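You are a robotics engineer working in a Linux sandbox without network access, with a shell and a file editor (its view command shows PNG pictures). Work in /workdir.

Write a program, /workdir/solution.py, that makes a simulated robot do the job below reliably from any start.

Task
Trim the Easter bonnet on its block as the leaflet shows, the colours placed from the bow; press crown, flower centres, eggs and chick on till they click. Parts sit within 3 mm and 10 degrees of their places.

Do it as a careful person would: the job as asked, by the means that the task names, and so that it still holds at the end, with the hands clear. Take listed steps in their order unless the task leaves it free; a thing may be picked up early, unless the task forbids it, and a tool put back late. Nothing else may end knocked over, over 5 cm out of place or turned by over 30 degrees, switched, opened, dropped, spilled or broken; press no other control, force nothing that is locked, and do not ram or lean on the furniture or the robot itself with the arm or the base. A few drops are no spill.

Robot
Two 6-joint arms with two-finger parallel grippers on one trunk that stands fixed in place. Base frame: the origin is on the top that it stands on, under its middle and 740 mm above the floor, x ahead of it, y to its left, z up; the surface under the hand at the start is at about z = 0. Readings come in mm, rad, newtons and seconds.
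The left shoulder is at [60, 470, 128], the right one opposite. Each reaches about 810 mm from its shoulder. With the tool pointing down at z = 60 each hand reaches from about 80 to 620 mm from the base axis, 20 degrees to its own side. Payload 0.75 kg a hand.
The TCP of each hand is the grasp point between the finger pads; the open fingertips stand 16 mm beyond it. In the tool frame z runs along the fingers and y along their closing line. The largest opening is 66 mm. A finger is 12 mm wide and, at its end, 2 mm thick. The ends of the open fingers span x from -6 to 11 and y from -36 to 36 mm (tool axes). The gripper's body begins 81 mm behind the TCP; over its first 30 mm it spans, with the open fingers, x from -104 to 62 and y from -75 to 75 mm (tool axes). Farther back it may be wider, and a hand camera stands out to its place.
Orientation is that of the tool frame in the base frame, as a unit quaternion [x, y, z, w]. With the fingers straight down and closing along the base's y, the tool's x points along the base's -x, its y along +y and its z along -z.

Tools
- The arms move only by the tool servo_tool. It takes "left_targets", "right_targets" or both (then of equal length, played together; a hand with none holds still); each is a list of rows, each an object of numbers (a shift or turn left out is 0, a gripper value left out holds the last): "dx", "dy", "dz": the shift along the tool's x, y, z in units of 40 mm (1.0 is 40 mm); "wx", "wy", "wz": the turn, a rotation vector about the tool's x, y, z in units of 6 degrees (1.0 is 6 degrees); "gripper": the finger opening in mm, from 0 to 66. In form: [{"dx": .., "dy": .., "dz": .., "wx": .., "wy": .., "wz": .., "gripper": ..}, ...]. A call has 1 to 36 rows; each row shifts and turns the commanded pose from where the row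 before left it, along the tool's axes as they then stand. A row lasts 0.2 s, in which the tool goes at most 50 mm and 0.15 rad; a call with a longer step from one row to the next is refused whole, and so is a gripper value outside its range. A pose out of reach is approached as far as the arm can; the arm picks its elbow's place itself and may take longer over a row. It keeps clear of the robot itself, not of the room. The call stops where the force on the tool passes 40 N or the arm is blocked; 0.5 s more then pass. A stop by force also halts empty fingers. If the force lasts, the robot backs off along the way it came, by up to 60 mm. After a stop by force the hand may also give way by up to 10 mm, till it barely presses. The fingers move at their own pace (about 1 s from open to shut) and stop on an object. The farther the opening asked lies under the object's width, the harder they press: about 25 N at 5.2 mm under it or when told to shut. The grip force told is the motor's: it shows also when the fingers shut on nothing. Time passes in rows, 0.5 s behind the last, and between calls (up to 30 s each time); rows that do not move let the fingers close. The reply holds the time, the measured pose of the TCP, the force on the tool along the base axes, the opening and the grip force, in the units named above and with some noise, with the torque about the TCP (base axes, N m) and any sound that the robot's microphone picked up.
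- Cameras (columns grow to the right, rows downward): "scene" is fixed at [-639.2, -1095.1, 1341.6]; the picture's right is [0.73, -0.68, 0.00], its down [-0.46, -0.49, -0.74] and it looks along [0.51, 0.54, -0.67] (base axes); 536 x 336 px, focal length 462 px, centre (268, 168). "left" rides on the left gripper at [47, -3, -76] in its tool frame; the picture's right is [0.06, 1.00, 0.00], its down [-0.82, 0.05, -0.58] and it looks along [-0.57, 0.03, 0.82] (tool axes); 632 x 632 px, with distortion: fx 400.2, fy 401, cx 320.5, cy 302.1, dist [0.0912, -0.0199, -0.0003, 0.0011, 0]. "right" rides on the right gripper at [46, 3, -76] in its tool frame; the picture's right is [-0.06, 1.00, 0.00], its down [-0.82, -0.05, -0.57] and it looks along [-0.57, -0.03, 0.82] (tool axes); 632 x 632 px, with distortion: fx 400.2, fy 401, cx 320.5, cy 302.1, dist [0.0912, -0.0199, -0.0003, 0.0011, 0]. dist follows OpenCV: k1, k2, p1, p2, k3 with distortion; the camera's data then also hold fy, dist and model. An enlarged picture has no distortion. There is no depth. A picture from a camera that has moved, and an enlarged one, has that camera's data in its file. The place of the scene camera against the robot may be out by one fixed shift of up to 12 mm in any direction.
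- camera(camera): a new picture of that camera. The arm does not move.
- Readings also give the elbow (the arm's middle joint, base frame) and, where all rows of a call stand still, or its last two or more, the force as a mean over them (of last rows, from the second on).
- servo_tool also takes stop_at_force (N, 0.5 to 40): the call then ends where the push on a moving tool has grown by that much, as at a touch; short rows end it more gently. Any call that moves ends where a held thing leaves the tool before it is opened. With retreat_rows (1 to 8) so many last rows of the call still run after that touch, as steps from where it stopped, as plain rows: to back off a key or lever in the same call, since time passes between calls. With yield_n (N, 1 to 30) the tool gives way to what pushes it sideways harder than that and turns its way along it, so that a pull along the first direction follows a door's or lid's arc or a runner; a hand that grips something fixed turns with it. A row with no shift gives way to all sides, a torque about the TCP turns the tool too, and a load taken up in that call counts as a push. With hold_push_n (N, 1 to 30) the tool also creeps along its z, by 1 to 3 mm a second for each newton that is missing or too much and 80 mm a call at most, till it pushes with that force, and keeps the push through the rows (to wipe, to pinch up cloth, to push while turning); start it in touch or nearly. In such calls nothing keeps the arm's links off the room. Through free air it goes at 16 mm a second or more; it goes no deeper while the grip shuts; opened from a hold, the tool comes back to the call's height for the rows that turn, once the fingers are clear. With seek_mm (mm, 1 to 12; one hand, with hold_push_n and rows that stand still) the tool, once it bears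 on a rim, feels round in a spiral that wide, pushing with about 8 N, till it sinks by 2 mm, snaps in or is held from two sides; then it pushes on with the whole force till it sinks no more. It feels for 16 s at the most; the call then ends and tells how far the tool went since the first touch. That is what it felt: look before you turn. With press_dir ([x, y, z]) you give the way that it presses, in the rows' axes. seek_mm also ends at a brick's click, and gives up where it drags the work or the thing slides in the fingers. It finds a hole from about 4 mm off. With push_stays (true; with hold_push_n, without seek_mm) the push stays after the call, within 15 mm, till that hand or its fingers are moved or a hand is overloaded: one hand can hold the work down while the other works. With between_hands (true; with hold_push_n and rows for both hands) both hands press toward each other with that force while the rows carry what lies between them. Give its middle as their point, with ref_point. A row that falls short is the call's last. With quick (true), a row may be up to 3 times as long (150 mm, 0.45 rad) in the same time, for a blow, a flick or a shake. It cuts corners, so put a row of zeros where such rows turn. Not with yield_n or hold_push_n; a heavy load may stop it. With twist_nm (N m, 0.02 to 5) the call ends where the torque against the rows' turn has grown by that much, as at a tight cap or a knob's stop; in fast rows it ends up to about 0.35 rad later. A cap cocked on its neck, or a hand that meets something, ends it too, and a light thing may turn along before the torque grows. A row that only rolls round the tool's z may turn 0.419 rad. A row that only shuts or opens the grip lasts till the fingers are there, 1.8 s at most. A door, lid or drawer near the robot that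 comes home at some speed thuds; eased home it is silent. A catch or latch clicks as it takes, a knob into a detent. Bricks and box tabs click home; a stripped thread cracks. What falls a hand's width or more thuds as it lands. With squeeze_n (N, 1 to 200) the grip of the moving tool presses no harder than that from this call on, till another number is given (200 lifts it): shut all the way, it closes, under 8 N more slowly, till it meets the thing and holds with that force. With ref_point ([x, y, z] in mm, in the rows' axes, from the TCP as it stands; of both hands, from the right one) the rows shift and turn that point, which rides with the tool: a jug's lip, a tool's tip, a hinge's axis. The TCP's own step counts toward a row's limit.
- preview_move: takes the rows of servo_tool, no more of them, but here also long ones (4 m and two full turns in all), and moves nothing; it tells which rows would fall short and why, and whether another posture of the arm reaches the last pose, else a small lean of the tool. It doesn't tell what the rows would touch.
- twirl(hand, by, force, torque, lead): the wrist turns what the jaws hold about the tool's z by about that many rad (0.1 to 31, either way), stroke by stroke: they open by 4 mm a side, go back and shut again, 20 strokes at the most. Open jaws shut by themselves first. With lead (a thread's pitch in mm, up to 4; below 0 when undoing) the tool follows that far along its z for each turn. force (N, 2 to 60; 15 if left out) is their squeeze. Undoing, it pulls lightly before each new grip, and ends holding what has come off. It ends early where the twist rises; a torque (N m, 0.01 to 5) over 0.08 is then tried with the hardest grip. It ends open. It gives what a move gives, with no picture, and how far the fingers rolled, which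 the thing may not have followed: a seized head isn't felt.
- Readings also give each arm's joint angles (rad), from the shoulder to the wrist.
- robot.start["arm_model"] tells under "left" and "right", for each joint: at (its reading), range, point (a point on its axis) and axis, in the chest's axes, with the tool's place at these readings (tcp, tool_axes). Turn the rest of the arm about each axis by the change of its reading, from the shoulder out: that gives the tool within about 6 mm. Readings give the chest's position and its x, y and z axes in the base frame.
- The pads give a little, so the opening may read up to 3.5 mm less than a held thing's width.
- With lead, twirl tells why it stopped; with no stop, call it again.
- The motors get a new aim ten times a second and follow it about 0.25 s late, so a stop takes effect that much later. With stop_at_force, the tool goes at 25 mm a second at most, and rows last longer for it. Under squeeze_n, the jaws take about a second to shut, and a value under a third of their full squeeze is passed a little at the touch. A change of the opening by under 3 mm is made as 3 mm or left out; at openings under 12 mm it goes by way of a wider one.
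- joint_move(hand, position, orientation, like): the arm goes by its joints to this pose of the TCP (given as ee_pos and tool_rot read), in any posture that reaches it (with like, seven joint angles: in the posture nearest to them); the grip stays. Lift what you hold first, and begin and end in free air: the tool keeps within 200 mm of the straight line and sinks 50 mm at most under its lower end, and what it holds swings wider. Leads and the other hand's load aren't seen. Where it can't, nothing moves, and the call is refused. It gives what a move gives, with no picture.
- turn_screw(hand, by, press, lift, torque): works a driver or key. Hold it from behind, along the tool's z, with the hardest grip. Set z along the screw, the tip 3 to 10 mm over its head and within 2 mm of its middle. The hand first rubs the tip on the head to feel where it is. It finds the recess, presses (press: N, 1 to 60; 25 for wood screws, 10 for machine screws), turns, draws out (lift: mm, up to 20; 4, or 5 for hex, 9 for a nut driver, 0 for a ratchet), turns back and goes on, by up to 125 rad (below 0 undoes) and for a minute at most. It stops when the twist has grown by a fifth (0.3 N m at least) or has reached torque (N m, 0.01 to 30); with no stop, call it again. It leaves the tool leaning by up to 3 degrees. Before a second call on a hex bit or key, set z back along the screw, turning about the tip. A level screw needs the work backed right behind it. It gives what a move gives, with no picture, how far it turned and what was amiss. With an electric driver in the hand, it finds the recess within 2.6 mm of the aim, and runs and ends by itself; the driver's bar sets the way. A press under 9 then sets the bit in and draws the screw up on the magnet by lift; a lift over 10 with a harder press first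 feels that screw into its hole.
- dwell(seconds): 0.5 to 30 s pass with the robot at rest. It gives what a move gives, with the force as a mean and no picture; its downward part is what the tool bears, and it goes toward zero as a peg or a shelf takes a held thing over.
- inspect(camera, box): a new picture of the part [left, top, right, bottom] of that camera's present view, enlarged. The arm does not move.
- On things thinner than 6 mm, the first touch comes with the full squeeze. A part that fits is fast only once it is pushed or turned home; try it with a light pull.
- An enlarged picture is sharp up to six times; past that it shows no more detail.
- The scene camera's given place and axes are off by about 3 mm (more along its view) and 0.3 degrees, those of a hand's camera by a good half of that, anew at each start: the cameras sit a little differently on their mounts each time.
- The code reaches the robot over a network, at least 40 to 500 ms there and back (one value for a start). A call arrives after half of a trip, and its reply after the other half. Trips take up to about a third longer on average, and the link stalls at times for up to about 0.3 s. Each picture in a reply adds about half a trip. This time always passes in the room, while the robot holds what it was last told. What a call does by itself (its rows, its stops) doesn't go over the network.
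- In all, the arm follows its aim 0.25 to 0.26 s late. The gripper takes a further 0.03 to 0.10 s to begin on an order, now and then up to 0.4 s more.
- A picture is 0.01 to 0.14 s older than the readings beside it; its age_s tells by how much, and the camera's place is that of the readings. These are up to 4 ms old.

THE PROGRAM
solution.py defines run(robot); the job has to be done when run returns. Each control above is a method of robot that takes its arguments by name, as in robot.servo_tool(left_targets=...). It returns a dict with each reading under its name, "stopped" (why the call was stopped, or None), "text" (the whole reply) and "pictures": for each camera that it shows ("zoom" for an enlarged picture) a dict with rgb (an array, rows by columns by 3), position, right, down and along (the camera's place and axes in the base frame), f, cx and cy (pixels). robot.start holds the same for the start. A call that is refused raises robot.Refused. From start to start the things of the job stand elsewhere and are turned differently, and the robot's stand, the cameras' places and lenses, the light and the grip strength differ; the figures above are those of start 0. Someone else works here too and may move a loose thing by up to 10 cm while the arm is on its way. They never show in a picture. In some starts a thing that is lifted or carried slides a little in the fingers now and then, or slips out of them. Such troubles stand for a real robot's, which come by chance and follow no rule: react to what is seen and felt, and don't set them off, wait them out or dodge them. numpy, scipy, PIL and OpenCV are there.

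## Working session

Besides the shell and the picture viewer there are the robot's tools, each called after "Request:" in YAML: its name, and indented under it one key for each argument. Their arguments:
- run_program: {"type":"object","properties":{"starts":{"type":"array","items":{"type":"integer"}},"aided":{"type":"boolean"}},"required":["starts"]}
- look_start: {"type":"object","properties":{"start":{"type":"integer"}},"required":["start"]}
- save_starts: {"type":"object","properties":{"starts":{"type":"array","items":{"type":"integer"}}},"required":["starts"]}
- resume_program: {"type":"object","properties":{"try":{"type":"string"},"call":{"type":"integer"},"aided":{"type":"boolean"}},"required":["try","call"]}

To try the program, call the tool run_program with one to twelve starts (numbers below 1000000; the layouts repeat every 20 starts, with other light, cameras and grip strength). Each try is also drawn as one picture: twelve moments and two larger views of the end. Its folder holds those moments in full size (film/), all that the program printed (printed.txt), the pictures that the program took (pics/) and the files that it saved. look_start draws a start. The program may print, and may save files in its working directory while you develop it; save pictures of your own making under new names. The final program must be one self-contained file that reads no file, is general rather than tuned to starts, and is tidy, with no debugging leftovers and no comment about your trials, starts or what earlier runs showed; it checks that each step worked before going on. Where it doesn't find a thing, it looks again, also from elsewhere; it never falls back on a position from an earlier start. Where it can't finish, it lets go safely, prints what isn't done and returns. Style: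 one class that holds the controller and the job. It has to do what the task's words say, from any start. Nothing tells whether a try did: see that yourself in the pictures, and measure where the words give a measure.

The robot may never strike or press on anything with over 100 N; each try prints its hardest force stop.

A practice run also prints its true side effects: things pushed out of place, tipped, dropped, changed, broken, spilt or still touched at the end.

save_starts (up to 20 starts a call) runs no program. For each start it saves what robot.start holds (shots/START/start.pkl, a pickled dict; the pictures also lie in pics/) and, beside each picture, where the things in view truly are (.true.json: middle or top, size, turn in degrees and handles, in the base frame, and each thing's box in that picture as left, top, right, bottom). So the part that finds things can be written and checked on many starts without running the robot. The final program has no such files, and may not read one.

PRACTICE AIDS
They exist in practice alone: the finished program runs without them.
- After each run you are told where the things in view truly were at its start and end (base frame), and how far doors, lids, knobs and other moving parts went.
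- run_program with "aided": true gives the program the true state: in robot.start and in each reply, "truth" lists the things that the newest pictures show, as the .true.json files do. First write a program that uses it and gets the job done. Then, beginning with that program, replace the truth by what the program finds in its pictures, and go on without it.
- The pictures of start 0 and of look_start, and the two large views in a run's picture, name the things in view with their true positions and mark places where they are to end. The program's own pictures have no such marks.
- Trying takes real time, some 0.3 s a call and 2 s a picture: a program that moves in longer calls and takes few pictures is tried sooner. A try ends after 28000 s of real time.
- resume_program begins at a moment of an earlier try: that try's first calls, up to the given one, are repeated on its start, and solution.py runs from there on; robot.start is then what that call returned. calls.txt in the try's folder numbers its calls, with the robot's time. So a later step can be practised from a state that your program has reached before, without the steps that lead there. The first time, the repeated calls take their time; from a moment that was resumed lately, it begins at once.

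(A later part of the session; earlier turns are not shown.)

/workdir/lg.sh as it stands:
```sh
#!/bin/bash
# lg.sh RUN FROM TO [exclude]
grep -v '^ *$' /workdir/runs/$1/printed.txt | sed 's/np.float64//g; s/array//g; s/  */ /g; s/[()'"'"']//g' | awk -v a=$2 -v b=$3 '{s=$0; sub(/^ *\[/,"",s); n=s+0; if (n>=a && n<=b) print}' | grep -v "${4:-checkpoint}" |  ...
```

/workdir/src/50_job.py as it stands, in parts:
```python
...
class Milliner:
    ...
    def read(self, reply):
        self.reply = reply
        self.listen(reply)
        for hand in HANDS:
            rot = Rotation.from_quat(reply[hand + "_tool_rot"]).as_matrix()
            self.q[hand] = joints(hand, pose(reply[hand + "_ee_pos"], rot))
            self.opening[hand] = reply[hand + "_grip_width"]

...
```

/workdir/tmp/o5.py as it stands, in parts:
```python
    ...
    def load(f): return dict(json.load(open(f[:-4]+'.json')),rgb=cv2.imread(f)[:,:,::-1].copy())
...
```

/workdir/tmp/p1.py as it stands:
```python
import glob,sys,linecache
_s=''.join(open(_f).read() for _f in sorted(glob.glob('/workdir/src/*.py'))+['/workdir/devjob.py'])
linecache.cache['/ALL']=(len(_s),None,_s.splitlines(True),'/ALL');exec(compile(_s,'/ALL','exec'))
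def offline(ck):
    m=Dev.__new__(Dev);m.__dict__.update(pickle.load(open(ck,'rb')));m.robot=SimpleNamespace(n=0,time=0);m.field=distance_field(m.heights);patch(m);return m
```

```bash
cd /workdir; W=170 ./lg.sh 065_start1 1181 1530 'checkpoint\|route\|TEXT'
```

```text
[1184 2515s l] inspect chick, gold 0.8 0.98 0.78 [479.98 395.1 12.96] 97 -0.25
[1184 2515s l] in_place chick [ 142.09 390.24 -66.25 4.66 122.49 -106.6 ]
[1184 2515s l] plan [ inf 14.01]
[1184 2515s l] move chick, gold, None chick, gold 14.01 left False 41.0 0.0 [479.98 395.1 12.96] 96.66
[1186 2522s l] refit chick 0.8 0.99 [ 0.3 0.23 -0.09 -0.18 -0.27 -0.36] 0.99 96
[1189 2528s l] settled 1 [-0.39 0.15 -0.97]
[1190 2528s l] refit chick 0.81 0.99 [-0.05 -0.28 -0.04 -0.16 -0.2 0.05] 0.99 96
[1193 2532s l] refit chick 0.75 0.98 [ 0.24 0.3 -0.01 -0.02 -0.21 -0.25] 0.99 96
[1195 2537s l] gripped chick -0.19 19.6 10.5 [-0.52 1.64 0.13]
[1197 2539s l] hold 0.84 0.98 [ 1.49 -0.23 -0.24 0.06 0.3 -1.11] 20.6
[1197 2539s l] plan [ inf 11.68]
[1200 2551s l] hold 0.81 0.98 [-0.07 -0.13 0.11 0.2 -0.56 -0.52] 20.6
[1202 2554s l] settled 0 [-0.35 0.08 -4.59]
[1204 2556s l] put 0.1 [-0.08 -0.01 0.07 -0.1 -0.55 -0.2 ]
[1211 2572s l] inspect chick, gold 0.69 0.97 0.66 [394. 194.03 19.71] 7 -1.09
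[1211 2572s l] face 2 0.13 -114.98 2.32
[1214 2582s l] face 3 0.61 -119.0 0.33
[1214 2582s l] in_place chick [ 60.07 169.72 -81.7 -0.4 -0.25 167.48]
[1214 2582s l] move chick, gold, None chick, gold 1.97 left True 0.02 0.2 [394.24 194. 19.83] 0.33
[1217 2593s l] refit chick 0.7 0.98 [ 0.66 0.09 0.42 -0.29 0.04 0.66] 0.99 0
[1220 2598s l] settled 1 [-0.3 -0.42 -0.54]
[1221 2598s l] refit chick 0.75 0.98 [ 0.1 -0.06 -0.24 -0.04 -0.01 0.16] 0.99 0
[1224 2604s l] refit chick 0.65 0.98 [ 0.25 0.33 0.33 -0.35 0.49 0.56] 0.98 1
[1226 2608s l] gripped chick -0.54 18.9 2.9 [ 0.66 0.33 -0.64]
[1228 2611s l] hold 0.75 0.96 [ 1. -0.21 0.65 0.58 3.12 0.58] 21.3
[1232 2628s l] hold 0.8 0.97 [ 0.24 0.18 0.22 -0.05 0.82 0.88] 21.3
[1232 2628s l] bonnet 0.95 56.0 [ 0.23 -0.48 -0.03 0.12 -0.11 -0.07] 40.49
[1235 2631s l] hold 0.74 0.97 [ 0.08 0.1 0.13 -0.03 0.47 1.54] 21.3
[1235 2631s l] bonnet 0.98 118.0 [ 0.02 0.04 -0.1 0.07 -0.09 -0.03] 40.4
[1235 2631s l] below nest, brown 1.0
[1239 2639s l] settled 2 [-0.17 -0.13 -1.81]
[1242 2642s l] hold 0.79 0.98 [ 0.67 -0.09 -0.73 0.35 3.02 1.02] 21.3
[1242 2642s l] entered [ 0.53 -0.59 4.07 -3.21 0.26 -1.24] [5.3, -9.4, 7.3]
[1245 2646s l] hold 0.74 0.97 [-0.04 0.06 0.18 0.18 0.13 1.03] 21.7
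[1245 2646s l] bonnet 0.91 51.0 [-0.44 0.51 0.23 -0.03 0.12 0.04] 40.62
[1248 2650s l] hold 0.75 0.97 [ 0.03 0.08 -0.07 -0.12 -0.04 0.24] 21.7
[1248 2650s l] bonnet 0.9 108.0 [ 0.16 -0.07 -0.12 -0.01 -0.07 -0.03] 40.51
[1248 2650s l] below nest, brown 1.0
[1254 2662s l] settled 4 [ 0.18 -0.18 1.75]
[1259 2668s l] hold 0.83 0.97 [ 0.17 -0.04 -2.56 -0. 3.14 -0.06] 22.4
[1259 2668s l] entered [ 0.74 -0.54 3.55 -3.64 0.26 0.12] [3.6, -5.0, 5.7]
[1259 2668s l] lowered 0 [ 0.85 0.99 8.92 -3.64 0.26 0.12] [3.6, -5.0, 5.7]
[1266 2683s l] inspect chick, gold 0.68 0.97 0.64 [335.2 25.09 111.61] 10 90.55
[1266 2683s l] face 2 0.74 78.0 0.92
[1266 2683s l] in_place chick [-0.89 0.84 11.65 -0.54 1.07 5.41]
[1266 2683s l] move chick, gold, None chick, gold 1.95 left True 0.68 0.31 [333.45 25.3 113.16] 0.92
[1269 2695s l] refit chick 0.68 0.94 [ 2.21 -1.36 0.12 -0.45 -0.65 -0.14] 0.99 1
[1273 2703s l] settled 2 [-0.28 -0.19 -1.6 ]
[1274 2703s l] refit chick 0.74 0.94 [ 0.32 -0.28 -0.21 -0.48 -0.24 0.91] 0.99 1
[1277 2708s l] refit chick 0.67 0.95 [ 0.44 -0.46 -0.27 -0.57 -0.58 0.08] 0.94 2
[1278 2711s l] gripped chick -1.17 22.8 2.2 [-0.41 1.05 -1.07]
[1280 2713s l] hold 0.83 0.97 [ 0.87 0.31 -0.04 -0.32 -0.06 -0.86] 22.8
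[1282 2715s l] hold 0.77 0.97 [ 0.03 0.09 0.06 -0.28 0.11 -1.28] 22.8
[1282 2715s l] bonnet 0.97 90.0 [ 0.54 -0.59 -0.6 0.13 0.24 -0.06] 39.91
[1285 2718s l] hold 0.77 0.96 [ 0.01 0.02 -0.03 -0.17 -0.08 -1.41] 22.8
[1285 2718s l] bonnet 0.87 127.0 [ 0.21 0.33 0.28 -0.44 -0.04 0.17] 40.19
[1285 2718s l] below nest, brown 1.0
[1288 2724s l] settled 1 [ 0.08 0.42 -0.83]
[1292 2727s l] hold 0.7 0.98 [-0.61 -0.37 -0.78 0.03 7.25 -0.56] 23.1
[1292 2727s l] entered [ 0.45 -0.13 0.85 -3.03 -7.15 0.34] [3.7, -7.6, 5.3]
[1292 2727s l] lowered 0 [-2.72 1.19 5.9 -3.03 -7.15 0.34] [3.7, -7.6, 5.3]
[1299 2742s l] inspect chick, gold 0.64 0.94 0.59 [333.57 24.77 111.3 ] 3 90.88
[1299 2742s l] face 2 0.73 66.99 1.63
[1299 2742s l] in_place chick [-1.22 0.89 10.97 1.7 0.88 -5.64]
[1299 2742s l] move chick, gold, None chick, gold 2.14 left True 12.05 0.31 [334. 24.62 112.14] 1.63
[1301 2749s l] refit chick 0.63 0.96 [-0.68 0.05 -0.45 -0.34 0.57 0.6 ] 0.99 2
[1304 2754s l] settled 1 [-0.17 0.67 -0.34]
[1305 2754s l] refit chick 0.68 0.96 [-0.15 -0.33 -0.35 -0.31 0.37 0.56] 0.98 2
[1311 2762s l] refit chick 0.64 0.97 [ 0.42 -0.11 -0.06 -0.19 0.13 -0.35] 0.97 2
[1313 2766s l] gripped chick 0.62 22.0 2.9 [-1.23 0.98 0.81]
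[1315 2768s l] hold 0.79 0.97 [-0.14 0.08 -0.35 0.08 -3.41 -0.31] 22.0
[1317 2770s l] hold 0.76 0.98 [-0. -0.16 0.04 0.26 0.26 -0.47] 22.0
[1317 2770s l] bonnet 0.94 51.0 [-0.74 0.46 -0.09 0.25 -0.11 -0.16] 40.1
[1320 2774s l] hold 0.79 0.97 [-0.05 -0.18 -0.45 0.57 -1.19 1.03] 22.0
[1320 2774s l] bonnet 0.96 109.0 [-0.06 -0.1 0.11 -0.09 0.12 0.05] 40.21
[1320 2774s l] below nest, brown 1.0
[1325 2784s l] settled 3 [-0.02 0.1 -1.34]
[1330 2788s l] searched
[1330 2788s l] hold 0.81 0.97 [ 0.54 0.1 -4.61 0.31 1.42 2.08] 22.0
[1330 2788s l] entered [-0.09 -0.2 4.82 -0.34 0.74 -2.28] [0.9, -2.4, 7.0]
[1333 2793s l] hold 0.8 0.97 [-0.13 -0.17 -0.13 0.25 -0.45 0.37] 22.0
[1333 2793s l] bonnet 0.91 50.0 [ 0.08 -0.13 0.03 0.04 -0.1 -0.07] 40.23
[1336 2796s l] hold 0.83 0.96 [-0.02 -0.04 0.04 0.33 -0.06 0.97] 22.0
[1336 2796s l] bonnet 0.97 107.0 [ 0.13 -0.04 -0.19 0.03 -0.1 0.05] 40.04
[1336 2796s l] below nest, brown 1.0
[1341 2807s l] settled 3 [-0.11 0.01 -1.23]
[1345 2811s l] hold 0.8 0.98 [ 0.04 -0.12 -2.25 0.63 1.08 0.25] 21.3
[1345 2811s l] entered [ 0.05 -0.11 5. -0.8 0.71 -0.64] [-0.1, -0.2, 7.4]
[1348 2815s l] hold 0.82 0.98 [-0.03 0.09 -0.33 0.08 0.37 0.75] 21.7
[1348 2815s l] bonnet 0.93 51.0 [-0.21 -0.19 0.27 0. 0.15 -0.09] 40.32
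[1351 2818s l] hold 0.8 0.97 [ 0.09 -0.05 -0.18 0.1 -0.26 0.2 ] 21.7
[1351 2818s l] bonnet 0.97 111.0 [ 0.3 -0.16 -0.33 0.16 -0.14 0.21] 39.99
[1351 2818s l] below nest, brown 1.0
[1359 2836s l] settled 6 [ 0.28 0.3 -1.59]
[1363 2840s l] hold 0.78 0.98 [ 0.07 -0.01 -2.24 0.8 0.66 -1.65] 22.0
[1363 2840s l] entered [-0.49 -1.68 5.46 -2.02 0.14 1.2 ] [0.6, -2.2, 11.0]
[1364 2843s l] plan [16.92 9.64]
[1366 2849s l] hold 0.84 0.97 [-0.06 -0. 0.06 -0.32 -0. 0.25] 22.0
[1368 2852s l] settled 0 [ 0.43 2.23 -5.87]
[1370 2855s l] put 0.48 [-0.04 -2.96 0.47 -0.82 -0.69 -0.66]
[1377 2869s l] inspect chick, gold 0.71 0.95 0.68 [425.16 178.79 19.73] 6 -0.98
[1377 2869s l] face 2 0.68 122.0 2.05
[1377 2869s l] in_place chick [ 91.24 153.6 -81.15 -2.27 -0.22 49.07]
[1377 2869s l] move chick, gold, None chick, gold 1.77 left True 2.04 0.31 [425.14 177.98 19.82] 2.05
[1379 2876s l] refit chick 0.48 0.96 [-0.7 0.09 -0.92 0.21 0.75 -0.99] 0.99 2
[1383 2884s l] settled 2 [-0.52 -0.42 -0.96]
[1384 2884s l] refit chick 0.54 0.96 [-0.67 -0.57 -0.66 -0.43 0.75 -0.9 ] 0.99 2
[1387 2889s l] refit chick 0.68 0.96 [ 0.79 0.1 1.15 0.17 -0.67 1.35] 0.96 2
[1389 2894s l] gripped chick 0.74 22.0 2.6 [1.48 1.55 0.96]
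[1391 2896s l] hold 0.77 0.96 [ 3.09 0.32 -0.85 0.06 3.42 -0.49] 22.0
[1393 2902s l] hold 0.73 0.96 [ 0.18 -0.04 -0.33 -0.04 -0.13 -1.36] 22.0
[1393 2902s l] bonnet 0.97 88.0 [ 0.46 -0.67 0.13 0.09 0.21 -0.17] 40.12
[1396 2905s l] hold 0.75 0.96 [-0.02 0.02 -0.27 -0.06 -0.56 -0.62] 22.0
[1396 2905s l] bonnet 0.98 140.0 [-0.01 0.19 0.03 -0.2 -0.06 0.07] 40.15
[1396 2905s l] below nest, brown 1.0
[1400 2913s l] settled 2 [ 0.07 -0.25 0.92]
[1405 2918s l] hold 0.69 0.97 [-0.36 -0.2 -1.03 0.06 5.45 -1.38] 21.7
[1405 2918s l] entered [-0.22 -0.59 1.93 -2.62 -5.69 1.63] [5.3, -9.3, 6.7]
[1405 2918s l] lowered 0 [-1.76 1.63 7.09 -2.62 -5.69 1.63] [5.3, -9.3, 6.7]
[1412 2932s l] inspect chick, gold 0.59 0.95 0.56 [334.57 23.46 109.94] 3 89.54
[1412 2932s l] face 2 0.7 68.98 2.15
[1412 2932s l] in_place chick [-0.61 1.46 10.15 2.07 0.73 -3.54]
[1412 2932s l] move chick, gold, None chick, gold 2.18 left True 1.76 0.14 [334.47 24.14 111.29] 2.15
[1412 2932s l] nudge -17.7 [334.47 24.14 111.29] left [-100. 0. 0.] 25.0
[1416 2944s l] settled 0 [-0.14 1.11 -1.95]
[1426 2978s l] inspect chick, gold 0.37 0.95 0.33 [286.09 11.79 64.42] 4 43.96
[1428 2981s l] sweep chick, gold chick, 0.78, [283., 15., 53.], 103
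[1433 2999s l] inspect chick, gold 0.56 0.97 0.54 [282.33 14.41 54.17] 99 41.09
[1433 2999s l] in_place chick [-33.85 -15.25 -23.7 -93.85 -50.33 61.76]
[1433 2999s l] plan [inf inf inf inf inf]
[1433 2999s l] move chick, gold, None chick, gold inf [282.33 14.41 54.17] 99.42
[1433 2999s l] nudge 102.5 [282.33 14.41 54.17] right [ 32.04 -18.5 0. ] 25.0
[1440 3030s r] settled 1 [ 0.62 0.15 -3.07]
[1450 3062s r] inspect chick, gold 0.45 0.97 0.41 [298.11 2.99 61.53] 27 40.1
[1450 3062s r] in_place chick [-32.37 -12.34 -37.37 25.56 -9.65 -14.89]
[1450 3062s r] plan [18.44 23.24]
[1450 3062s r] move chick, gold, None chick, gold 18.44 right True 34.05 0.14 [298.11 2.99 61.53] 27.41
[1452 3071s r] refit chick 0.32 0.72 [-0.3 -0.55 -0.82 -0.31 -0.59 -1.04] 0.99 27
[1458 3093s r] inspect chick, gold 0.53 0.95 0.51 [291.69 7.58 55.89] 101 42.5
[1458 3093s r] in_place chick [-24.72 -22.38 -21.38 -98.16 -47.07 62.93]
[1458 3093s r] plan [inf inf inf inf inf]
[1458 3093s r] move chick, gold, None chick, gold inf [291.69 7.58 55.89] 101.17
[1458 3093s r] nudge 80.87 [291.69 7.58 55.89] right [ 32.04 -18.5 0. ] 0.0
[1464 3122s r] settled 1 [-0.25 0.01 -5.35]
[1476 3152s r] inspect chick, gold 0.54 0.97 0.52 [318.98 -11.35 54.3 ] 97 41.08
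[1476 3152s r] in_place chick [ -1.67 -48.61 -24.53 -96.31 -26.24 44.98]
[1476 3152s r] plan [inf inf inf inf inf]
[1476 3152s r] move chick, gold, None chick, gold inf [318.98 -11.35 54.3 ] 96.66
[1476 3152s r] nudge 175.5 [318.98 -11.35 54.3 ] right [-37. 0. 0.] 0.0
[1481 3170s r] settled 1 [ 0.11 -0.08 -4.12]
[1488 3193s r] inspect chick, gold 0.56 0.96 0.54 [318.89 -11.49 55.05] 97 41.88
[1488 3193s r] in_place chick [ -2.05 -49. -23.6 -97.63 -23.69 45.55]
[1488 3193s r] plan [inf inf inf inf inf]
[1488 3193s r] move chick, gold, None chick, gold inf [318.89 -11.49 55.05] 97.16
[1488 3193s r] nudge 183.24 [318.89 -11.49 55.05] left [-37. 0. 0.] 0.0
[1495 3222s l] settled 1 [ 0.08 0.49 -2.07]
[1502 3243s l] inspect chick, gold 0.57 0.95 0.54 [318.69 -9.94 54.59] 98 41.5
[1502 3243s l] in_place chick [ -2.61 -47.76 -23.88 -99.04 -20.57 46.13]
[1502 3243s l] plan [inf inf inf inf inf]
[1502 3243s l] move chick, gold, None chick, gold inf [318.69 -9.94 54.59] 97.7
[1502 3243s l] nudge 186.56 [318.69 -9.94 54.59] right [-37. 0. 0.] 0.0
[1508 3269s r] settled 1 [-0.25 -0.21 -4.28]
[1515 3293s r] inspect chick, gold 0.47 0.96 0.45 [318.9 -10.91 55.02] 97 41.89
[1515 3293s r] in_place chick [ -1.85 -48.22 -23.58 -96.81 -26.56 44.16]
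[1515 3293s r] plan [inf inf inf inf inf]
[1515 3293s r] move chick, gold, None chick, gold inf [318.9 -10.91 55.02] 97.32
[1515 3293s r] nudge 168.24 [318.9 -10.91 55.02] left [-37. 0. 0.] 0.0
[1522 3323s l] settled 1 [ 0.04 1.07 -4.09]
[1529 3344s l] inspect chick, gold 0.56 0.97 0.52 [321.25 -11.38 53.56] 97 40.39
[1529 3344s l] in_place chick [ -1.28 -50.32 -25.2 -99.3 -13.02 45.61]
[1529 3344s l] plan [inf inf inf inf inf]
[1529 3344s l] move chick, gold, None chick, gold inf [321.25 -11.38 53.56] 96.84
[1529 3344s l] nudge inf [321.25 -11.38 53.56] left [37. 0. 0.] 0.0
[1529 3344s l] MISHAP the gold chick cant be reached None [316.23 -17.18 117.57] @ plan_nudge:1769 < nudge:1809 < fetch:1990 < advance:2023 < attempt:2052
[1530 3353s l] in_place chick [ -1.28 -50.32 -25.2 -99.3 -13.02 45.61]
[1530 3353s l] plan [inf inf inf inf inf]
[1530 3353s l] move chick, gold, None chick, gold inf [321.25 -11.38 53.56] 96.84
[1530 3353s l] nudge inf [321.25 -11.38 53.56] left [37. 0. 0.] 0.0
[1530 3353s l] MISHAP the gold chick cant be reached None [316.49 -17.27 147.4 ] @ plan_nudge:1769 < nudge:1809 < fetch:1990 < advance:2023 < attempt:2052
```

```bash
cd /workdir; cat src/20_shapes.py; for r in runs/065_start*; do echo $r; grep -A12 "DONE (('nest" $r/printed.txt >/dev/null; awk '/DONE \(\(.nest/{f=1} f' $r/printed.txt | grep "entered\|in_place\|DONE\|press\|click" | cut -c1-150 | sed 's/  */ /g' | tail -12; done
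```

```text
# ---------------------------------------------------------------- shapes of the parts
# Each part's frame has its origin in the middle of its underside and z along its bore.


def circle(radius, z, count=48, at=(0, 0)):
    angle = np.arange(count) * 2 * np.pi / count
    return np.c_[at[0] + radius * np.cos(angle), at[1] + radius * np.sin(angle), np.full(count, float(z))]


def lathe(profile, count=36, at=(0, 0)):
    return np.vstack([circle(radius, z, count, at) for radius, z in profile])


def ball(centre, radii):
    return lathe([(np.sin(a), np.cos(a)) for a in np.linspace(0.1, np.pi - 0.1, 12)], 24) * radii + centre


def crease(radius, z, facing=(0, 1)):
    """A circular edge, seen from the side that its face (outward, upward) is turned to."""
    return circle(radius, z), circle(*facing)


def shape(solids, creases, radius, height, period=0., marks=()):
    """Convex solids by colour (None is the part's own), sharp circles, and the turn that leaves the part alike."""
    return SimpleNamespace(solids=solids, creases=creases, radius=radius, height=height, period=period, marks=marks)


def squashed(form, across, share):
    """The shape pressed to that share of its width along the direction across."""
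    press = np.eye(3) - (1 - share) * np.outer(across, across)
    return shape({tint: [solid @ press for solid in solids] for tint, solids in form.solids.items()},
                 [(ring @ press, faces) for ring, faces in form.creases], form.radius, form.height, form.period, form.marks)


def cup(dish, root, slope, length, curl, widths, radius, height):
    """A disc with six petals; the first one points along x."""
    along, inward = np.array([np.cos(slope), 0, np.sin(slope)]), np.array([-np.sin(slope), 0, np.cos(slope)])
    stations = [0.1, 0.3, 0.45, 0.6, 0.72, 0.82, 0.9, 0.96, 1.]
    petal = np.array([[root, side * width, 0] + along * station * length + inward * (layer + curl * (side * width) ** 2)
                      for station, width in zip(stations, widths) for side in (-1, 0, 1) for layer in (0, 0.3)])
    solids = [petal @ spin(2, k * np.pi / 3).T for k in range(6)] + [lathe(dish)]
    return shape({None: solids}, [crease(2.65, FLOOR)], radius, height, np.pi / 3)


def tube(outer, inner, height):
    stave = np.array([[r * np.cos(a), r * np.sin(a), z] for r in (outer, inner) for a in (-0.11, 0, 0.11)
                      for z in (0, height)])
    staves = [stave @ spin(2, k * np.pi / 15).T for k in range(30)]
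    return shape({None: staves}, [crease(inner, height), crease(outer, height)], outer, height)


def pin(angle, foot, top, orbit):
    at = (orbit * np.cos(angle), orbit * np.sin(angle))
    return lathe([(2, foot), (2, top - 2.2), (0.9, top)], 12, at)


def bow_loop(side):
    return np.array([[83.2 + end * half, side * y, z] for end in (-1, 1) for half, y in ((5.4, 10.6), (1.8, 0)) for z in (2, 6.8)])


BLOCK_TOP, SHEET, DECK, FLOOR, CROWN_TOP, ORBIT = 40.2, 2.4, 3., 1.8, 33.1, 66.
STEM_TOP, PEG_TOP, CROWN_PIN_TOP = 25., 19.7, 51.5
HEAD, EYES = np.array([1.9, 0, 31.1]), np.array([[10., -4.7, 34.2], [10., 4.7, 34.2]])
BEAK = np.array([[12., -1.2, 30.4], [12., 0, 30.4], [12., 1.2, 30.4], [13.2, -0.6, 30.2], [13.2, 0.6, 30.2], [14.2, 0, 30]])
SHAPES = {
    "block": shape({None: [lathe([(78, 0), (78, 35.9), (74.4, 39.5)], 120), lathe([(21.1, 40), (21.1, 55), (10, 67)])]},
                   [crease(76.2, 37.7)], 78., 67.),
    "brim": shape({None: [lathe([(95, 0), (95, SHEET)], 150)], "red": [bow_loop(-1), bow_loop(1)],
                   "darker": [pin((20 + 60 * k) * DEG, 6, STEM_TOP if k % 2 else PEG_TOP, ORBIT) for k in range(6)]},
                  [crease(21, 17.4), crease(23.5, 17.4)], 95., 26., 2 * np.pi),
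    "crown": shape({None: [lathe([(27.5, 0), (27.5, 25.4), (25.4, CROWN_TOP)], 60)], "darker": [pin(0, 35, CROWN_PIN_TOP, 0)]},
                   [crease(25.4, CROWN_TOP)], 27.5, 52.),
    "band": tube(31.1, 28.2, 13.1),
    "leaf": cup([(19.5, 0), (22.3, 4.5)], 18.9, 0.739, 15.1, -0.004, [11.4, 11, 10.3, 8.9, 7.4, 5.7, 3.9, 2.1, 0.6], 30., 12.),
    "large": cup([(13.5, 0), (17, 6)], 11.5, 0.842, 21.1, 0.004, [8.5, 9, 8.9, 10.3, 9.6, 8.3, 6.6, 4.5, 1.7], 25.5, 17.),
    "small": cup([(8.7, 0), (11, 6)], 8.2, 1.085, 17.9, 0.01, [5.3, 6.4, 5.8, 6.7, 6.2, 5.4, 4.3, 2.9, 1.1], 16.5, 17.),
    "centre": shape({None: [lathe([(6, 0), (7.3, 3.6), (7.8, 9.1), (8.1, 14.9), (7.9, 20.4), (6.6, 24)])]},
                    [crease(6.6, 24), crease(6, 0, (0, -1))], 8., 24.),
    "egg": shape({None: [lathe([(6.5, 0), (10, 3.4), (12.1, 8.1), (12.7, 13.6), (12.1, 18.7), (10.4, 23.8), (8.2, 28.2),
                                (5.5, 31.6), (0.2, 33.9)])]},
                 [crease(12.5, 13.5, (1, 0)), crease(12.5, 16, (1, 0)), crease(6.5, 0, (0, -1))], 12.7, 34.,
                 marks=[crease(12.5, 14.8, (1, 0))]),
    "nest": shape({None: [lathe([(12, 0), (17.9, 2.5), (21.8, 5.6), (22.4, 8), (19.2, 12.5)])]},
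                  [crease(2.7, 2.1), crease(16.8, 12.5)], 22.5, 13.),
    "chick": shape({None: [lathe([(8, 0), (11.3, 3.5), (13.2, 9), (13.9, 15), (11.7, 21), (7, 26)]), ball(HEAD, 9.4),
                           ball([0, 11.9, 14.5], [6.5, 2.2, 4.2]), ball([0, -11.9, 14.5], [6.5, 2.2, 4.2])]},
                   [crease(8, 0, (0, -1))], 13.5, 40., 2 * np.pi)}
RIM = shape({None: SHAPES["brim"].solids[None]}, [], 95., SHEET)
BLOCK_FACE = shape({None: [circle(77, 0)]}, [], 77., 0)
CROWN_HEAD = shape({None: [lathe([(27.5, 13.1), (27.5, 25.4), (25.4, CROWN_TOP)], 60)]}, [], 27.5, CROWN_TOP)
FINGERTIP = np.array([3.7, 0., 17.])    # between the very ends of the fingers, in the tool frame


def finger_section(back):
    """Corners of a finger's cross-section that far back from its end, with y counted from the end's inner face."""
    return np.array([[x, y, FINGERTIP[2] - back] for x in (-1.1 - 0.384 * back, 8.5 + 0.203 * back)
                     for y in (0.109 * back, 1.8 + 0.435 * back)])


def fingers(opening, backs=(0, 20, 40, 60)):
    finger = np.vstack([finger_section(back) for back in backs]) + [0, opening / 2, 0]
    return shape({None: [finger, finger * [1, -1, 1]]}, [], 0, 0)

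runs/065_start0
[1697 3551s l] DONE (('nest', 'brown'), None)
[1701 3566s l] in_place chick [127.84 461.05 -68.78 39.11 -99.7 77.89]
[1733 3644s l] in_place chick [ 143.46 218.29 -81.8 -1.67 -0.16 -107.55]
[1759 3696s l] entered [-0.64 -0.32 1.48 -1.43 0.48 -2.05] [2.8, -5.4, 1.1]
[1766 3712s l] in_place chick [-1.11 2.02 2.07 1.93 -0.42 2.78]
[1778 3732s l] press [ 0.19 -0.39 -0.15] [3.9, -5.8, 7.8]
[1779 3733s l] press [ 0.07 -0.4 -0.18] [1.6, -5.2, 8.3]
[1780 3734s l] press [ 0.34 -1.31 -0.52] [1.2, -3.7, 10.4]
[1781 3735s l] press [ 0.4 -1.52 -0.82] [1.7, -4.3, 11.9]
[1782 3736s l] press [ 0.17 -1.83 -0.76] [0.8, -2.4, 11.7]
[1783 3737s l] press [ 0.18 -1.34 -2.27] [-0.2, -1.3, 13.8]
[1785 3740s l] DONE (('chick', 'gold'), None)
runs/065_start1
[1529 3344s l] in_place chick [ -1.28 -50.32 -25.2 -99.3 -13.02 45.61]
[1530 3353s l] in_place chick [ -1.28 -50.32 -25.2 -99.3 -13.02 45.61]
[1531 3360s l] in_place chick [ -1.28 -50.32 -25.2 -99.3 -13.02 45.61]
[1532 3367s l] in_place chick [ -1.28 -50.32 -25.2 -99.3 -13.02 45.61]
[1532 3367s l] in_place chick [ -1.28 -50.32 -25.2 -99.3 -13.02 45.61]
[1532 3367s l] in_place chick [ -1.28 -50.32 -25.2 -99.3 -13.02 45.61]
[1532 3367s l] in_place chick [ -1.28 -50.32 -25.2 -99.3 -13.02 45.61]
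[1532 3367s l] in_place chick [ -1.28 -50.32 -25.2 -99.3 -13.02 45.61]
[1532 3367s l] in_place chick [ -1.28 -50.32 -25.2 -99.3 -13.02 45.61]
[1532 3367s l] in_place chick [ -1.28 -50.32 -25.2 -99.3 -13.02 45.61]
[1532 3367s l] in_place chick [ -1.28 -50.32 -25.2 -99.3 -13.02 45.61]
[1532 3367s l] in_place chick [ -1.28 -50.32 -25.2 -99.3 -13.02 45.61]
runs/065_start10
[1188 2588s l] DONE (('nest', 'brown'), None)
[1192 2603s l] in_place chick [ 143.5 396.42 -67.71 -15.63 -107.18 -82.98]
[1223 2679s l] in_place chick [ 165.52 320.57 -80.79 -0.09 0.14 -120.11]
[1255 2754s l] entered [-0.27 1.47 -0.78 3.1 -3.29 -1.09] [-0.3, -1.3, 2.7]
[1264 2778s l] in_place chick [-1.4 -1.37 1.79 -0.45 0.01 7.36]
[1290 2832s l] entered [ 0.7 0.76 0.14 5.88 -3.07 4.78] [0.2, 0.1, 2.7]
[1299 2856s l] in_place chick [-1.51 -1.26 1.81 -0.69 0.1 3.16]
[1308 2883s l] press [ 0.78 -0.83 -0.49] [2.5, -2.4, 9.3]
[1309 2884s l] press [ 1.76 -1.87 -0.77] [2.1, -2.6, 11.7]
[1310 2885s l] press [ 2.23 -2.67 -1.29] [1.7, -3.0, 14.0]
[1311 2886s l] press [ 1.72 -2.26 -2.7 ] [0.1, -1.0, 17.1]
[1313 2890s l] DONE (('chick', 'gold'), None)
runs/065_start11
[1240 2601s l] press [ 4.28 -2.03 -10.04] [2.8, -2.0, 16.2]
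[1253 2630s l] press [ 0.33 -0.09 -1.51] [1.0, -1.1, 3.4]
[1254 2631s l] press [ 0.56 -0.38 -2.51] [1.2, 0.0, 3.8]
[1255 2632s l] press [ 1.31 -1.16 -5.12] [0.5, -0.8, 4.6]
[1256 2633s l] press [ 1.74 -1.54 -6.93] [2.4, -2.1, 9.4]
[1257 2634s l] press [ 2.66 -1.49 -8.11] [2.0, -2.9, 11.2]
[1258 2635s l] press [ 3.11 -1.96 -9.02] [2.7, -2.1, 12.9]
[1259 2636s l] press [ 3.54 -2.13 -9.45] [1.3, -1.7, 15.6]
[1260 2637s l] press [ 4.39 -2.29 -9.79] [1.9, -1.0, 17.6]
[1261 2638s l] press [ 5.63 -2.76 -10.21] [3.0, -1.2, 18.9]
The gold chick was pressed hard, but no click was heard.
[1263 2642s l] DONE (('chick', 'gold'), None)
runs/065_start12
[1300 3044s l] DONE (('nest', 'brown'), None)
[1304 3057s l] in_place chick [ 78.12 358.66 -68.28 -47.9 -83.96 -35.93]
[1334 3139s l] in_place chick [121.35 148.36 -81.94 0.97 -0.9 103.07]
[1362 3200s l] entered [ 0.09 0.85 -0.12 -0.31 -0.43 0.19] [1.1, 0.4, 2.2]
[1378 3234s l] in_place chick [-0.51 -1.05 -1.45 -3.91 0.34 -3.28]
[1388 3261s l] press [ 0.2 -0.33 -0.2 ] [0.7, -3.0, 11.8]
[1389 3262s l] press [ 0.25 -0.87 -0.38] [0.8, -2.9, 14.1]
[1390 3264s l] press [ 0.04 -0.36 -1.28] [0.1, -1.7, 15.3]
[1392 3268s l] DONE (('chick', 'gold'), None)
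runs/065_start13
[1195 2605s l] DONE (('nest', 'brown'), None)
[1200 2622s l] in_place chick [ 124.81 346.74 -68.2 -109.7 53.74 -106.04]
[1226 2679s l] in_place chick [157.87 171.47 -68.59 -88.76 -40.63 -37.01]
[1254 2749s l] in_place chick [141.96 224.74 -81.69 -0.97 0.08 -88.58]
[1282 2800s l] entered [-0.38 -0.96 -0.4 -1.95 -0.65 -0.63] [1.1, -2.0, 2.6]
[1289 2814s l] in_place chick [-2.02 0.49 2.56 -0. 0.72 3.88]
[1298 2837s l] press [-0.29 0.32 -2.4 ] [3.0, -6.9, 8.5]
[1299 2838s l] press [-0.08 0.02 -2.3 ] [0.6, -0.6, 6.4]
[1300 2839s l] press [ 0.34 -1.27 -2.69] [1.7, -3.5, 10.8]
[1301 2840s l] press [ 1.06 -2.06 -2.89] [1.9, -3.2, 11.5]
[1302 2841s l] press [ 0.76 -1.65 -4.39] [1.6, -2.5, 13.8]
[1304 2845s l] DONE (('chick', 'gold'), None)
runs/065_start15
[1665 3851s l] entered [-0.85 -0.47 -1.34 -1.02 3.48 -2.04] [2.8, -6.7, 1.8]
[1672 3867s l] in_place chick [-0.87 2.78 2.29 -0.25 0.74 2.29]
[1683 3893s l] press [ 0.1 -0.19 -0.42] [3.3, -5.6, 7.3]
[1684 3894s l] press [ 0.1 -0.19 -0.45] [2.9, -5.2, 7.8]
[1685 3895s l] press [-0. -0.09 -0.56] [4.7, -5.4, 10.1]
[1686 3896s l] press [ 0.2 -0.18 -0.89] [3.7, -4.7, 10.4]
[1687 3897s l] press [ 0.5 -0.57 -0.91] [3.1, -3.6, 12.6]
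[1688 3898s l] press [ 0.4 -0.47 -1.05] [1.2, -0.6, 14.1]
[1689 3899s l] press [ 0.5 -0.67 -1.05] [-0.2, -0.9, 15.0]
[1690 3900s l] press [ 0.91 -1.36 -1.26] [-0.7, 1.5, 15.8]
[1691 3901s l] press [ 1.31 -1.25 -2.28] [0.4, -1.4, 18.7]
[1693 3905s l] DONE (('chick', 'gold'), None)
runs/065_start19
[1344 2722s l] entered [-0.13 0.02 -0.98 0.06 0.94 0.53] [0.0, 0.4, 1.6]
[1352 2741s l] in_place chick [-1.12 1.44 2.56 0.96 0.2 2.99]
[1362 2771s r] press [ 0.38 0.5 -0.51] [4.0, 8.0, 4.1]
[1363 2772s r] press [ 0.54 0.81 -0.62] [5.1, 7.8, 6.5]
[1364 2773s r] press [ 0.81 1.53 -0.71] [3.9, 6.3, 6.9]
[1365 2774s r] press [ 0.78 1.45 -0.8 ] [3.9, 7.4, 7.9]
[1366 2775s r] press [ 1.03 1.84 -0.94] [3.7, 5.5, 9.1]
[1367 2776s r] press [ 1.1 2.16 -1.13] [2.6, 4.7, 12.0]
[1368 2777s r] press [ 0.76 2.28 -1.35] [2.0, 4.3, 12.6]
[1369 2778s r] press [ 0.12 3.4 -2.27] [1.7, 1.6, 14.3]
[1370 2779s r] press [-0.1 2.49 -3.17] [0.5, 1.4, 15.4]
[1372 2783s r] DONE (('chick', 'gold'), None)
runs/065_start4
runs/065_start6
[1012 2069s l] DONE (('nest', 'brown'), None)
[1016 2083s l] in_place chick [ 10.44 434.3 -68.24 69.75 -71.03 50.58]
[1047 2155s l] in_place chick [111.52 145.41 -82.2 1.11 -0.18 90.83]
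[1081 2220s l] entered [ 2.36 0.62 1.02 3.72 -10.45 -0.75] [-0.1, 0.0, 3.6]
[1094 2239s l] entered [ 0.81 0.82 0.62 1.45 -6.72 0.37] [0.5, -1.4, 2.7]
[1106 2265s l] in_place chick [-0.6 0.72 2.67 1.65 0.37 5.27]
[1115 2282s l] press [ 0.31 -0.2 -0.99] [-0.3, -0.6, 3.3]
[1116 2283s l] press [ 0.7 -0.71 -1.33] [2.9, -2.7, 10.0]
[1117 2284s l] press [ 0.99 -1.13 -1.79] [1.7, -2.9, 11.6]
[1118 2285s l] press [ 1.39 -1.65 -2.03] [0.7, -0.1, 13.0]
[1119 2286s l] press [ 1.09 -1.86 -2.85] [1.2, -1.6, 15.0]
[1121 2289s l] DONE (('chick', 'gold'), None)
runs/065_start7
[1101 2579s l] DONE (('nest', 'brown'), None)
[1105 2593s l] in_place chick [-81.44 396.24 -67.31 105.82 -42.71 94.3 ]
[1134 2670s l] in_place chick [142.59 143.71 -79.57 -0.68 -0.48 130.87]
[1159 2725s l] entered [ 0.08 1.69 -0.1 9.68 -0.72 0.87] [-0.1, 1.0, 2.5]
[1172 2747s l] entered [ 0.54 0.57 0.01 3.79 -1.33 0.31] [0.4, -0.1, 2.6]
[1182 2774s l] in_place chick [ -1.14 0.68 3.83 -0.04 0.71 -14.47]
[1211 2825s l] entered [-0.68 -0.07 -1.12 -0.73 1.33 -0.98] [0.6, -2.0, 3.0]
[1219 2846s l] in_place chick [-0.34 0.71 2.25 0.7 -0.17 -4.22]
[1229 2878s l] press [ 0.18 -1.02 0.01] [0.3, -0.7, 7.3]
[1230 2879s l] press [ 1.15 -2.06 -0.77] [-0.6, -1.0, 11.9]
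[1231 2880s l] press [ 1.32 -2.17 -2.88] [-1.2, -0.7, 13.7]
[1233 2884s l] DONE (('chick', 'gold'), None)
runs/065_start8
[1179 2621s l] DONE (('nest', 'brown'), None)
[1184 2638s l] in_place chick [209.7 388.92 -66.36 0.03 -95.28 5.6 ]
[1227 2744s l] in_place chick [155.17 104.19 -80.52 -0.16 0.15 107.34]
[1257 2804s l] entered [ 1.18 0.87 -0.19 6.19 -1.94 1.36] [0.5, 0.7, 2.8]
[1267 2832s l] in_place chick [-1.23 0.39 2.78 0.39 0.54 -5.04]
[1291 2870s l] entered [ 0.25 0.03 -0.5 -0.38 -1.02 -0.08] [-0.2, 0.4, 3.0]
[1298 2885s l] in_place chick [-0.3 -0.69 2.67 -0.6 -0.06 4.24]
[1310 2917s l] press [ 0.71 -0.81 -0.68] [1.0, -0.8, 8.7]
[1311 2918s l] press [ 1.31 -1.62 -1.16] [2.3, -0.8, 12.3]
[1312 2919s l] press [ 1.82 -2.02 -2.85] [0.4, 0.1, 12.4]
[1314 2923s l] DONE (('chick', 'gold'), None)
```

```bash
cd /workdir; W=170 ./lg.sh 065_start1 1055 1181 'checkpoint\|route\|TEXT'; cat tmp/q1.py; python - <<'E'
import pickle,glob
exec(open('tmp/p1.py').read())
for n in (1259,1266):
  for m in range(n,n-4,-1):
    try: d=pickle.load(open(f'runs/065_start1/v_{m}.pkl','rb'))
    except Exception as e: continue
    print(m,[t for t in d['truth'] if 'nest' in t['name'] or 'chick' in t['name']]); break
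E
```

```text
[1055 2238s r] DONE egg, lime, 260
[1055 2238s r] in_place nest [161.73 292.06 -79.8 1.17 -0.03 -0.4 ]
[1055 2238s r] move nest, brown, None nest, brown 2.63 left True 0.08 0.25 [496.59 315.39 5.29] 1.13
[1058 2250s l] refit nest 0.96 0.96 [-0.12 -0.2 1.98 -0.3 -0.25 -0.2 ] 0.99 1
[1061 2256s l] settled 1 [-0.16 -0.18 -0.59]
[1062 2256s l] refit nest 0.91 0.97 [ 0.18 -0.45 0.4 -0.24 -0.23 0.43] 0.99 1
[1065 2259s l] refit nest 0.84 0.97 [ 0.24 0.39 -0.08 0.3 0.03 -0.33] 0.99 1
[1066 2261s l] gripped nest 0.72 42.7 32.7 [-0.61 0.14 0.02]
[1068 2263s l] hold 0.82 0.97 [ 0.5 0.03 -0.47 -0.67 -0.08 -0.35] 42.7
[1070 2269s l] searched
[1070 2269s l] hold 0.62 0.97 [ -3.2 0.11 0.42 7.5 -47.37 11.49] 40.9
[1070 2269s l] bonnet 0.95 53.0 [-0.17 -0.05 0.43 0.15 -0.01 0.59] 40.71
[1070 2269s l] plan [inf inf]
[1073 2281s l] hold 0.75 0.97 [-0.27 0.38 0.09 0.35 -0.14 3.05] 40.9
[1075 2284s l] settled 0 [-0.97 -0.02 -3.27]
[1077 2287s l] put -1.8 [ 0.76 0.22 -1.79 -0.48 -0.88 -0.15]
[1085 2303s l] inspect nest, brown 0.97 0.96 0.92 [470.3 155.07 8.91] 178 2.4
[1085 2303s l] in_place nest [ 135.45 131.66 -63.6 -123.16 128.21 -0.32]
[1085 2303s l] plan [ inf inf 44.03 44.45 44.31]
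[1085 2303s l] move nest, brown, None nest, brown 44.03 left False 51.01 85.14 [470.3 155.07 8.91] 178.47
[1088 2318s l] refit nest 0.52 0.96 [ 0.57 0.52 0.84 -0.16 0.08 0.65] 0.99 179
[1091 2324s l] settled 1 [-0.43 -0.14 -0.04]
[1092 2324s l] refit nest 0.42 0.91 [ 0.56 1.87 -0.67 1.05 1.33 0.6 ] 0.85 178
[1095 2330s l] settled 1 [-0.55 0.37 -0.98]
[1096 2330s l] refit nest 0.42 0.91 [ 0.32 -0.16 0.07 0.25 0.84 0.87] 0.87 178
[1099 2333s l] refit nest 0.35 0.8 [-0.62 -0.25 -1.03 0. -0.83 -0.29] 0.78 178
[1099 2333s l] not down -0.86
[1105 2352s l] inspect nest, brown 0.86 0.97 0.84 [470.7 154.92 8.66] 180 2.49
[1105 2352s l] in_place nest [ 135.99 131.56 -63.85 -157.97 -83.29 -0.77]
[1105 2352s l] plan [ inf inf 43.58 43.74 43.71]
[1105 2352s l] move nest, brown, None nest, brown 43.58 left False 51.0 85.55 [470.7 154.92 8.66] 179.5
[1107 2361s l] refit nest 0.7 0.96 [-0.01 1.12 1.06 -0.09 0.21 0.01] 0.99 180
[1110 2367s l] settled 1 [ 0.07 -0.39 0.18]
[1111 2367s l] refit nest 0.41 0.92 [ 1.18 -1.88 -1.23 1.43 -0.05 -0.2 ] 0.96 178
[1114 2372s l] settled 1 [-0.16 -0.28 -0.02]
[1115 2372s l] refit nest 0.41 0.92 [ 0.11 -0.04 -0.2 0.17 0.37 0.11] 0.94 178
[1119 2376s l] refit nest 0.34 0.86 [ 0.23 -2.46 -0.62 1.41 0.37 -0.71] 0.82 176
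[1120 2378s l] gripped nest -1.17 43.0 32.7 [-1.19 0.1 -1.08]
[1122 2380s l] searched
[1122 2380s l] hold 0.6 0.92 [-0.36 0.43 1.33 -0.07 -6.2 2.35] 43.0
[1122 2380s l] plan [ inf inf 38.99 38.73 39.04]
[1123 2390s l] MISHAP stopped in row 36 left hand: the held thing left the tool; the commanded pose is now the measured one nest, brown [422.65 247.2 60.79] @ play:1190 <
[1129 2400s l] sweep nest, brown nest, 0.88, [431., 283., 3.], 28
[1134 2414s l] inspect nest, brown 0.84 0.96 0.8 [431.15 282.05 6.22] 177 -0.8
[1134 2414s l] in_place nest [ 96.5 258.4 -66.3 -170.74 -42.82 -0.75]
[1134 2414s l] plan [ inf inf 42.47 42.54 42.44]
[1134 2414s l] move nest, brown, None nest, brown 42.44 left False 51.0 84.52 [431.15 282.05 6.22] 176.92
[1137 2426s l] refit nest 0.51 0.97 [ 1.79 -2.29 0.64 -0.98 -0.18 0.38] 0.99 178
[1140 2432s l] settled 1 [ 0.72 0. -0.14]
[1141 2432s l] refit nest 0.16 0.86 [-0.86 7.41 -0.43 -0.38 0.32 -0.52] 0.56 178
[1147 2451s l] inspect nest, brown 0.79 0.96 0.76 [431.14 281.99 4.02] 4 -3.28
[1147 2451s l] in_place nest [ 96.74 259. -81.47 2.65 -2.55 0.4 ]
[1147 2451s l] move nest, brown, None nest, brown 2.31 left True 0.1 0.26 [431.14 281.99 4.02] 3.92
[1149 2454s l] refit nest 0.91 0.95 [ 0.11 0.15 0.16 -0.51 0.05 -0.49] 0.99 4
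[1152 2460s l] settled 1 [-0.33 0.43 -0.51]
[1153 2460s l] refit nest 0.86 0.96 [-0.31 -0.28 0.17 0.1 0.38 0.37] 0.99 3
[1156 2464s l] refit nest 0.84 0.98 [0.1 0.1 0.45 0.07 0.16 0.34] 0.94 3
[1157 2466s l] gripped nest 0.78 42.7 32.7 [-0.76 0.66 0.98]
[1159 2468s l] hold 0.86 0.97 [ 0.1 -0.01 -0.23 0.25 0.15 -0.62] 42.7
[1161 2473s l] hold 0.88 0.97 [ 0.02 -0.02 -0.12 0.25 0.04 -0.93] 42.7
[1161 2473s l] bonnet 0.96 76.0 [-0.21 -0.04 -0.41 -0.18 0.11 -0.11] 40.3
[1164 2476s l] hold 0.82 0.97 [ 0.01 0.01 0.05 -0.09 0.07 0.54] 42.7
[1164 2476s l] bonnet 0.96 128.0 [-0.12 0.31 0.15 -0.08 -0.11 0.06] 40.45
[1171 2491s l] settled 5 [ 0.6 -0.07 1.55]
[1174 2494s l] hold 0.84 0.97 [-0.02 -0.01 -0.01 0.06 0.01 -0.11] 42.7
[1174 2494s l] entered [-0.42 0.23 0.35 -0.35 -0.19 0.44] [3.2, -5.3, 1.8]
[1176 2496s l] lowered 0.71 [ 0.15 -0.48 0.71 -0.82 -0.59 0.44] [1.5, -1.7, 2.2]
[1180 2502s l] bonnet 0.93 66.0 [-0.21 0.68 0.08 0.07 0.08 0.11] 40.53
[1180 2502s l] seat nest 0.82 0.97
[1180 2502s l] in_place nest [-0.42 -0.61 -1.52 -0.93 -1.83 -0.4 ]
[1180 2502s l] DONE nest, brown, None
exec(open('/workdir/tmp/crop.py').read())
run=sys.argv[1];ims=[]
for n in sys.argv[2:]:
    im=cv2.imread(f'/workdir/runs/{run}/d_{n}.jpg')
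    if im is None: im=loadv(run,int(n))[1].raw[:,:,::-1].copy()
    ims.append(txt(cv2.resize(im,(474,474),interpolation=cv2.INTER_AREA),n))
grid(ims,4 if len(ims)>6 else 3 if len(ims)>4 else len(ims))
1259 [{'name': 'yarn nest', 'centre': [333.0, 23.0, 86.0], 'size': [45.0, 45.0, 13.0], 'yaw': 73.0, 'tilt': 180, 'foot_top_z': [79.0, 92.0]}, {'name': 'felt chick', 'centre': [334.0, 24.0, 112.0], 'size': [27.0, 27.0, 40.0], 'yaw': 167.0, 'tilt': 0, 'foot_top_z': [92.0, 132.0]}]
1266 [{'name': 'yarn nest', 'centre': [333.0, 23.0, 86.0], 'size': [45.0, 45.0, 13.0], 'yaw': 73.0, 'tilt': 180, 'foot_top_z': [79.0, 92.0]}, {'name': 'felt chick', 'centre': [334.0, 24.0, 112.0], 'size': [27.0, 27.0, 40.0], 'yaw': 167.0, 'tilt': 0, 'foot_top_z': [92.0, 133.0]}]
```

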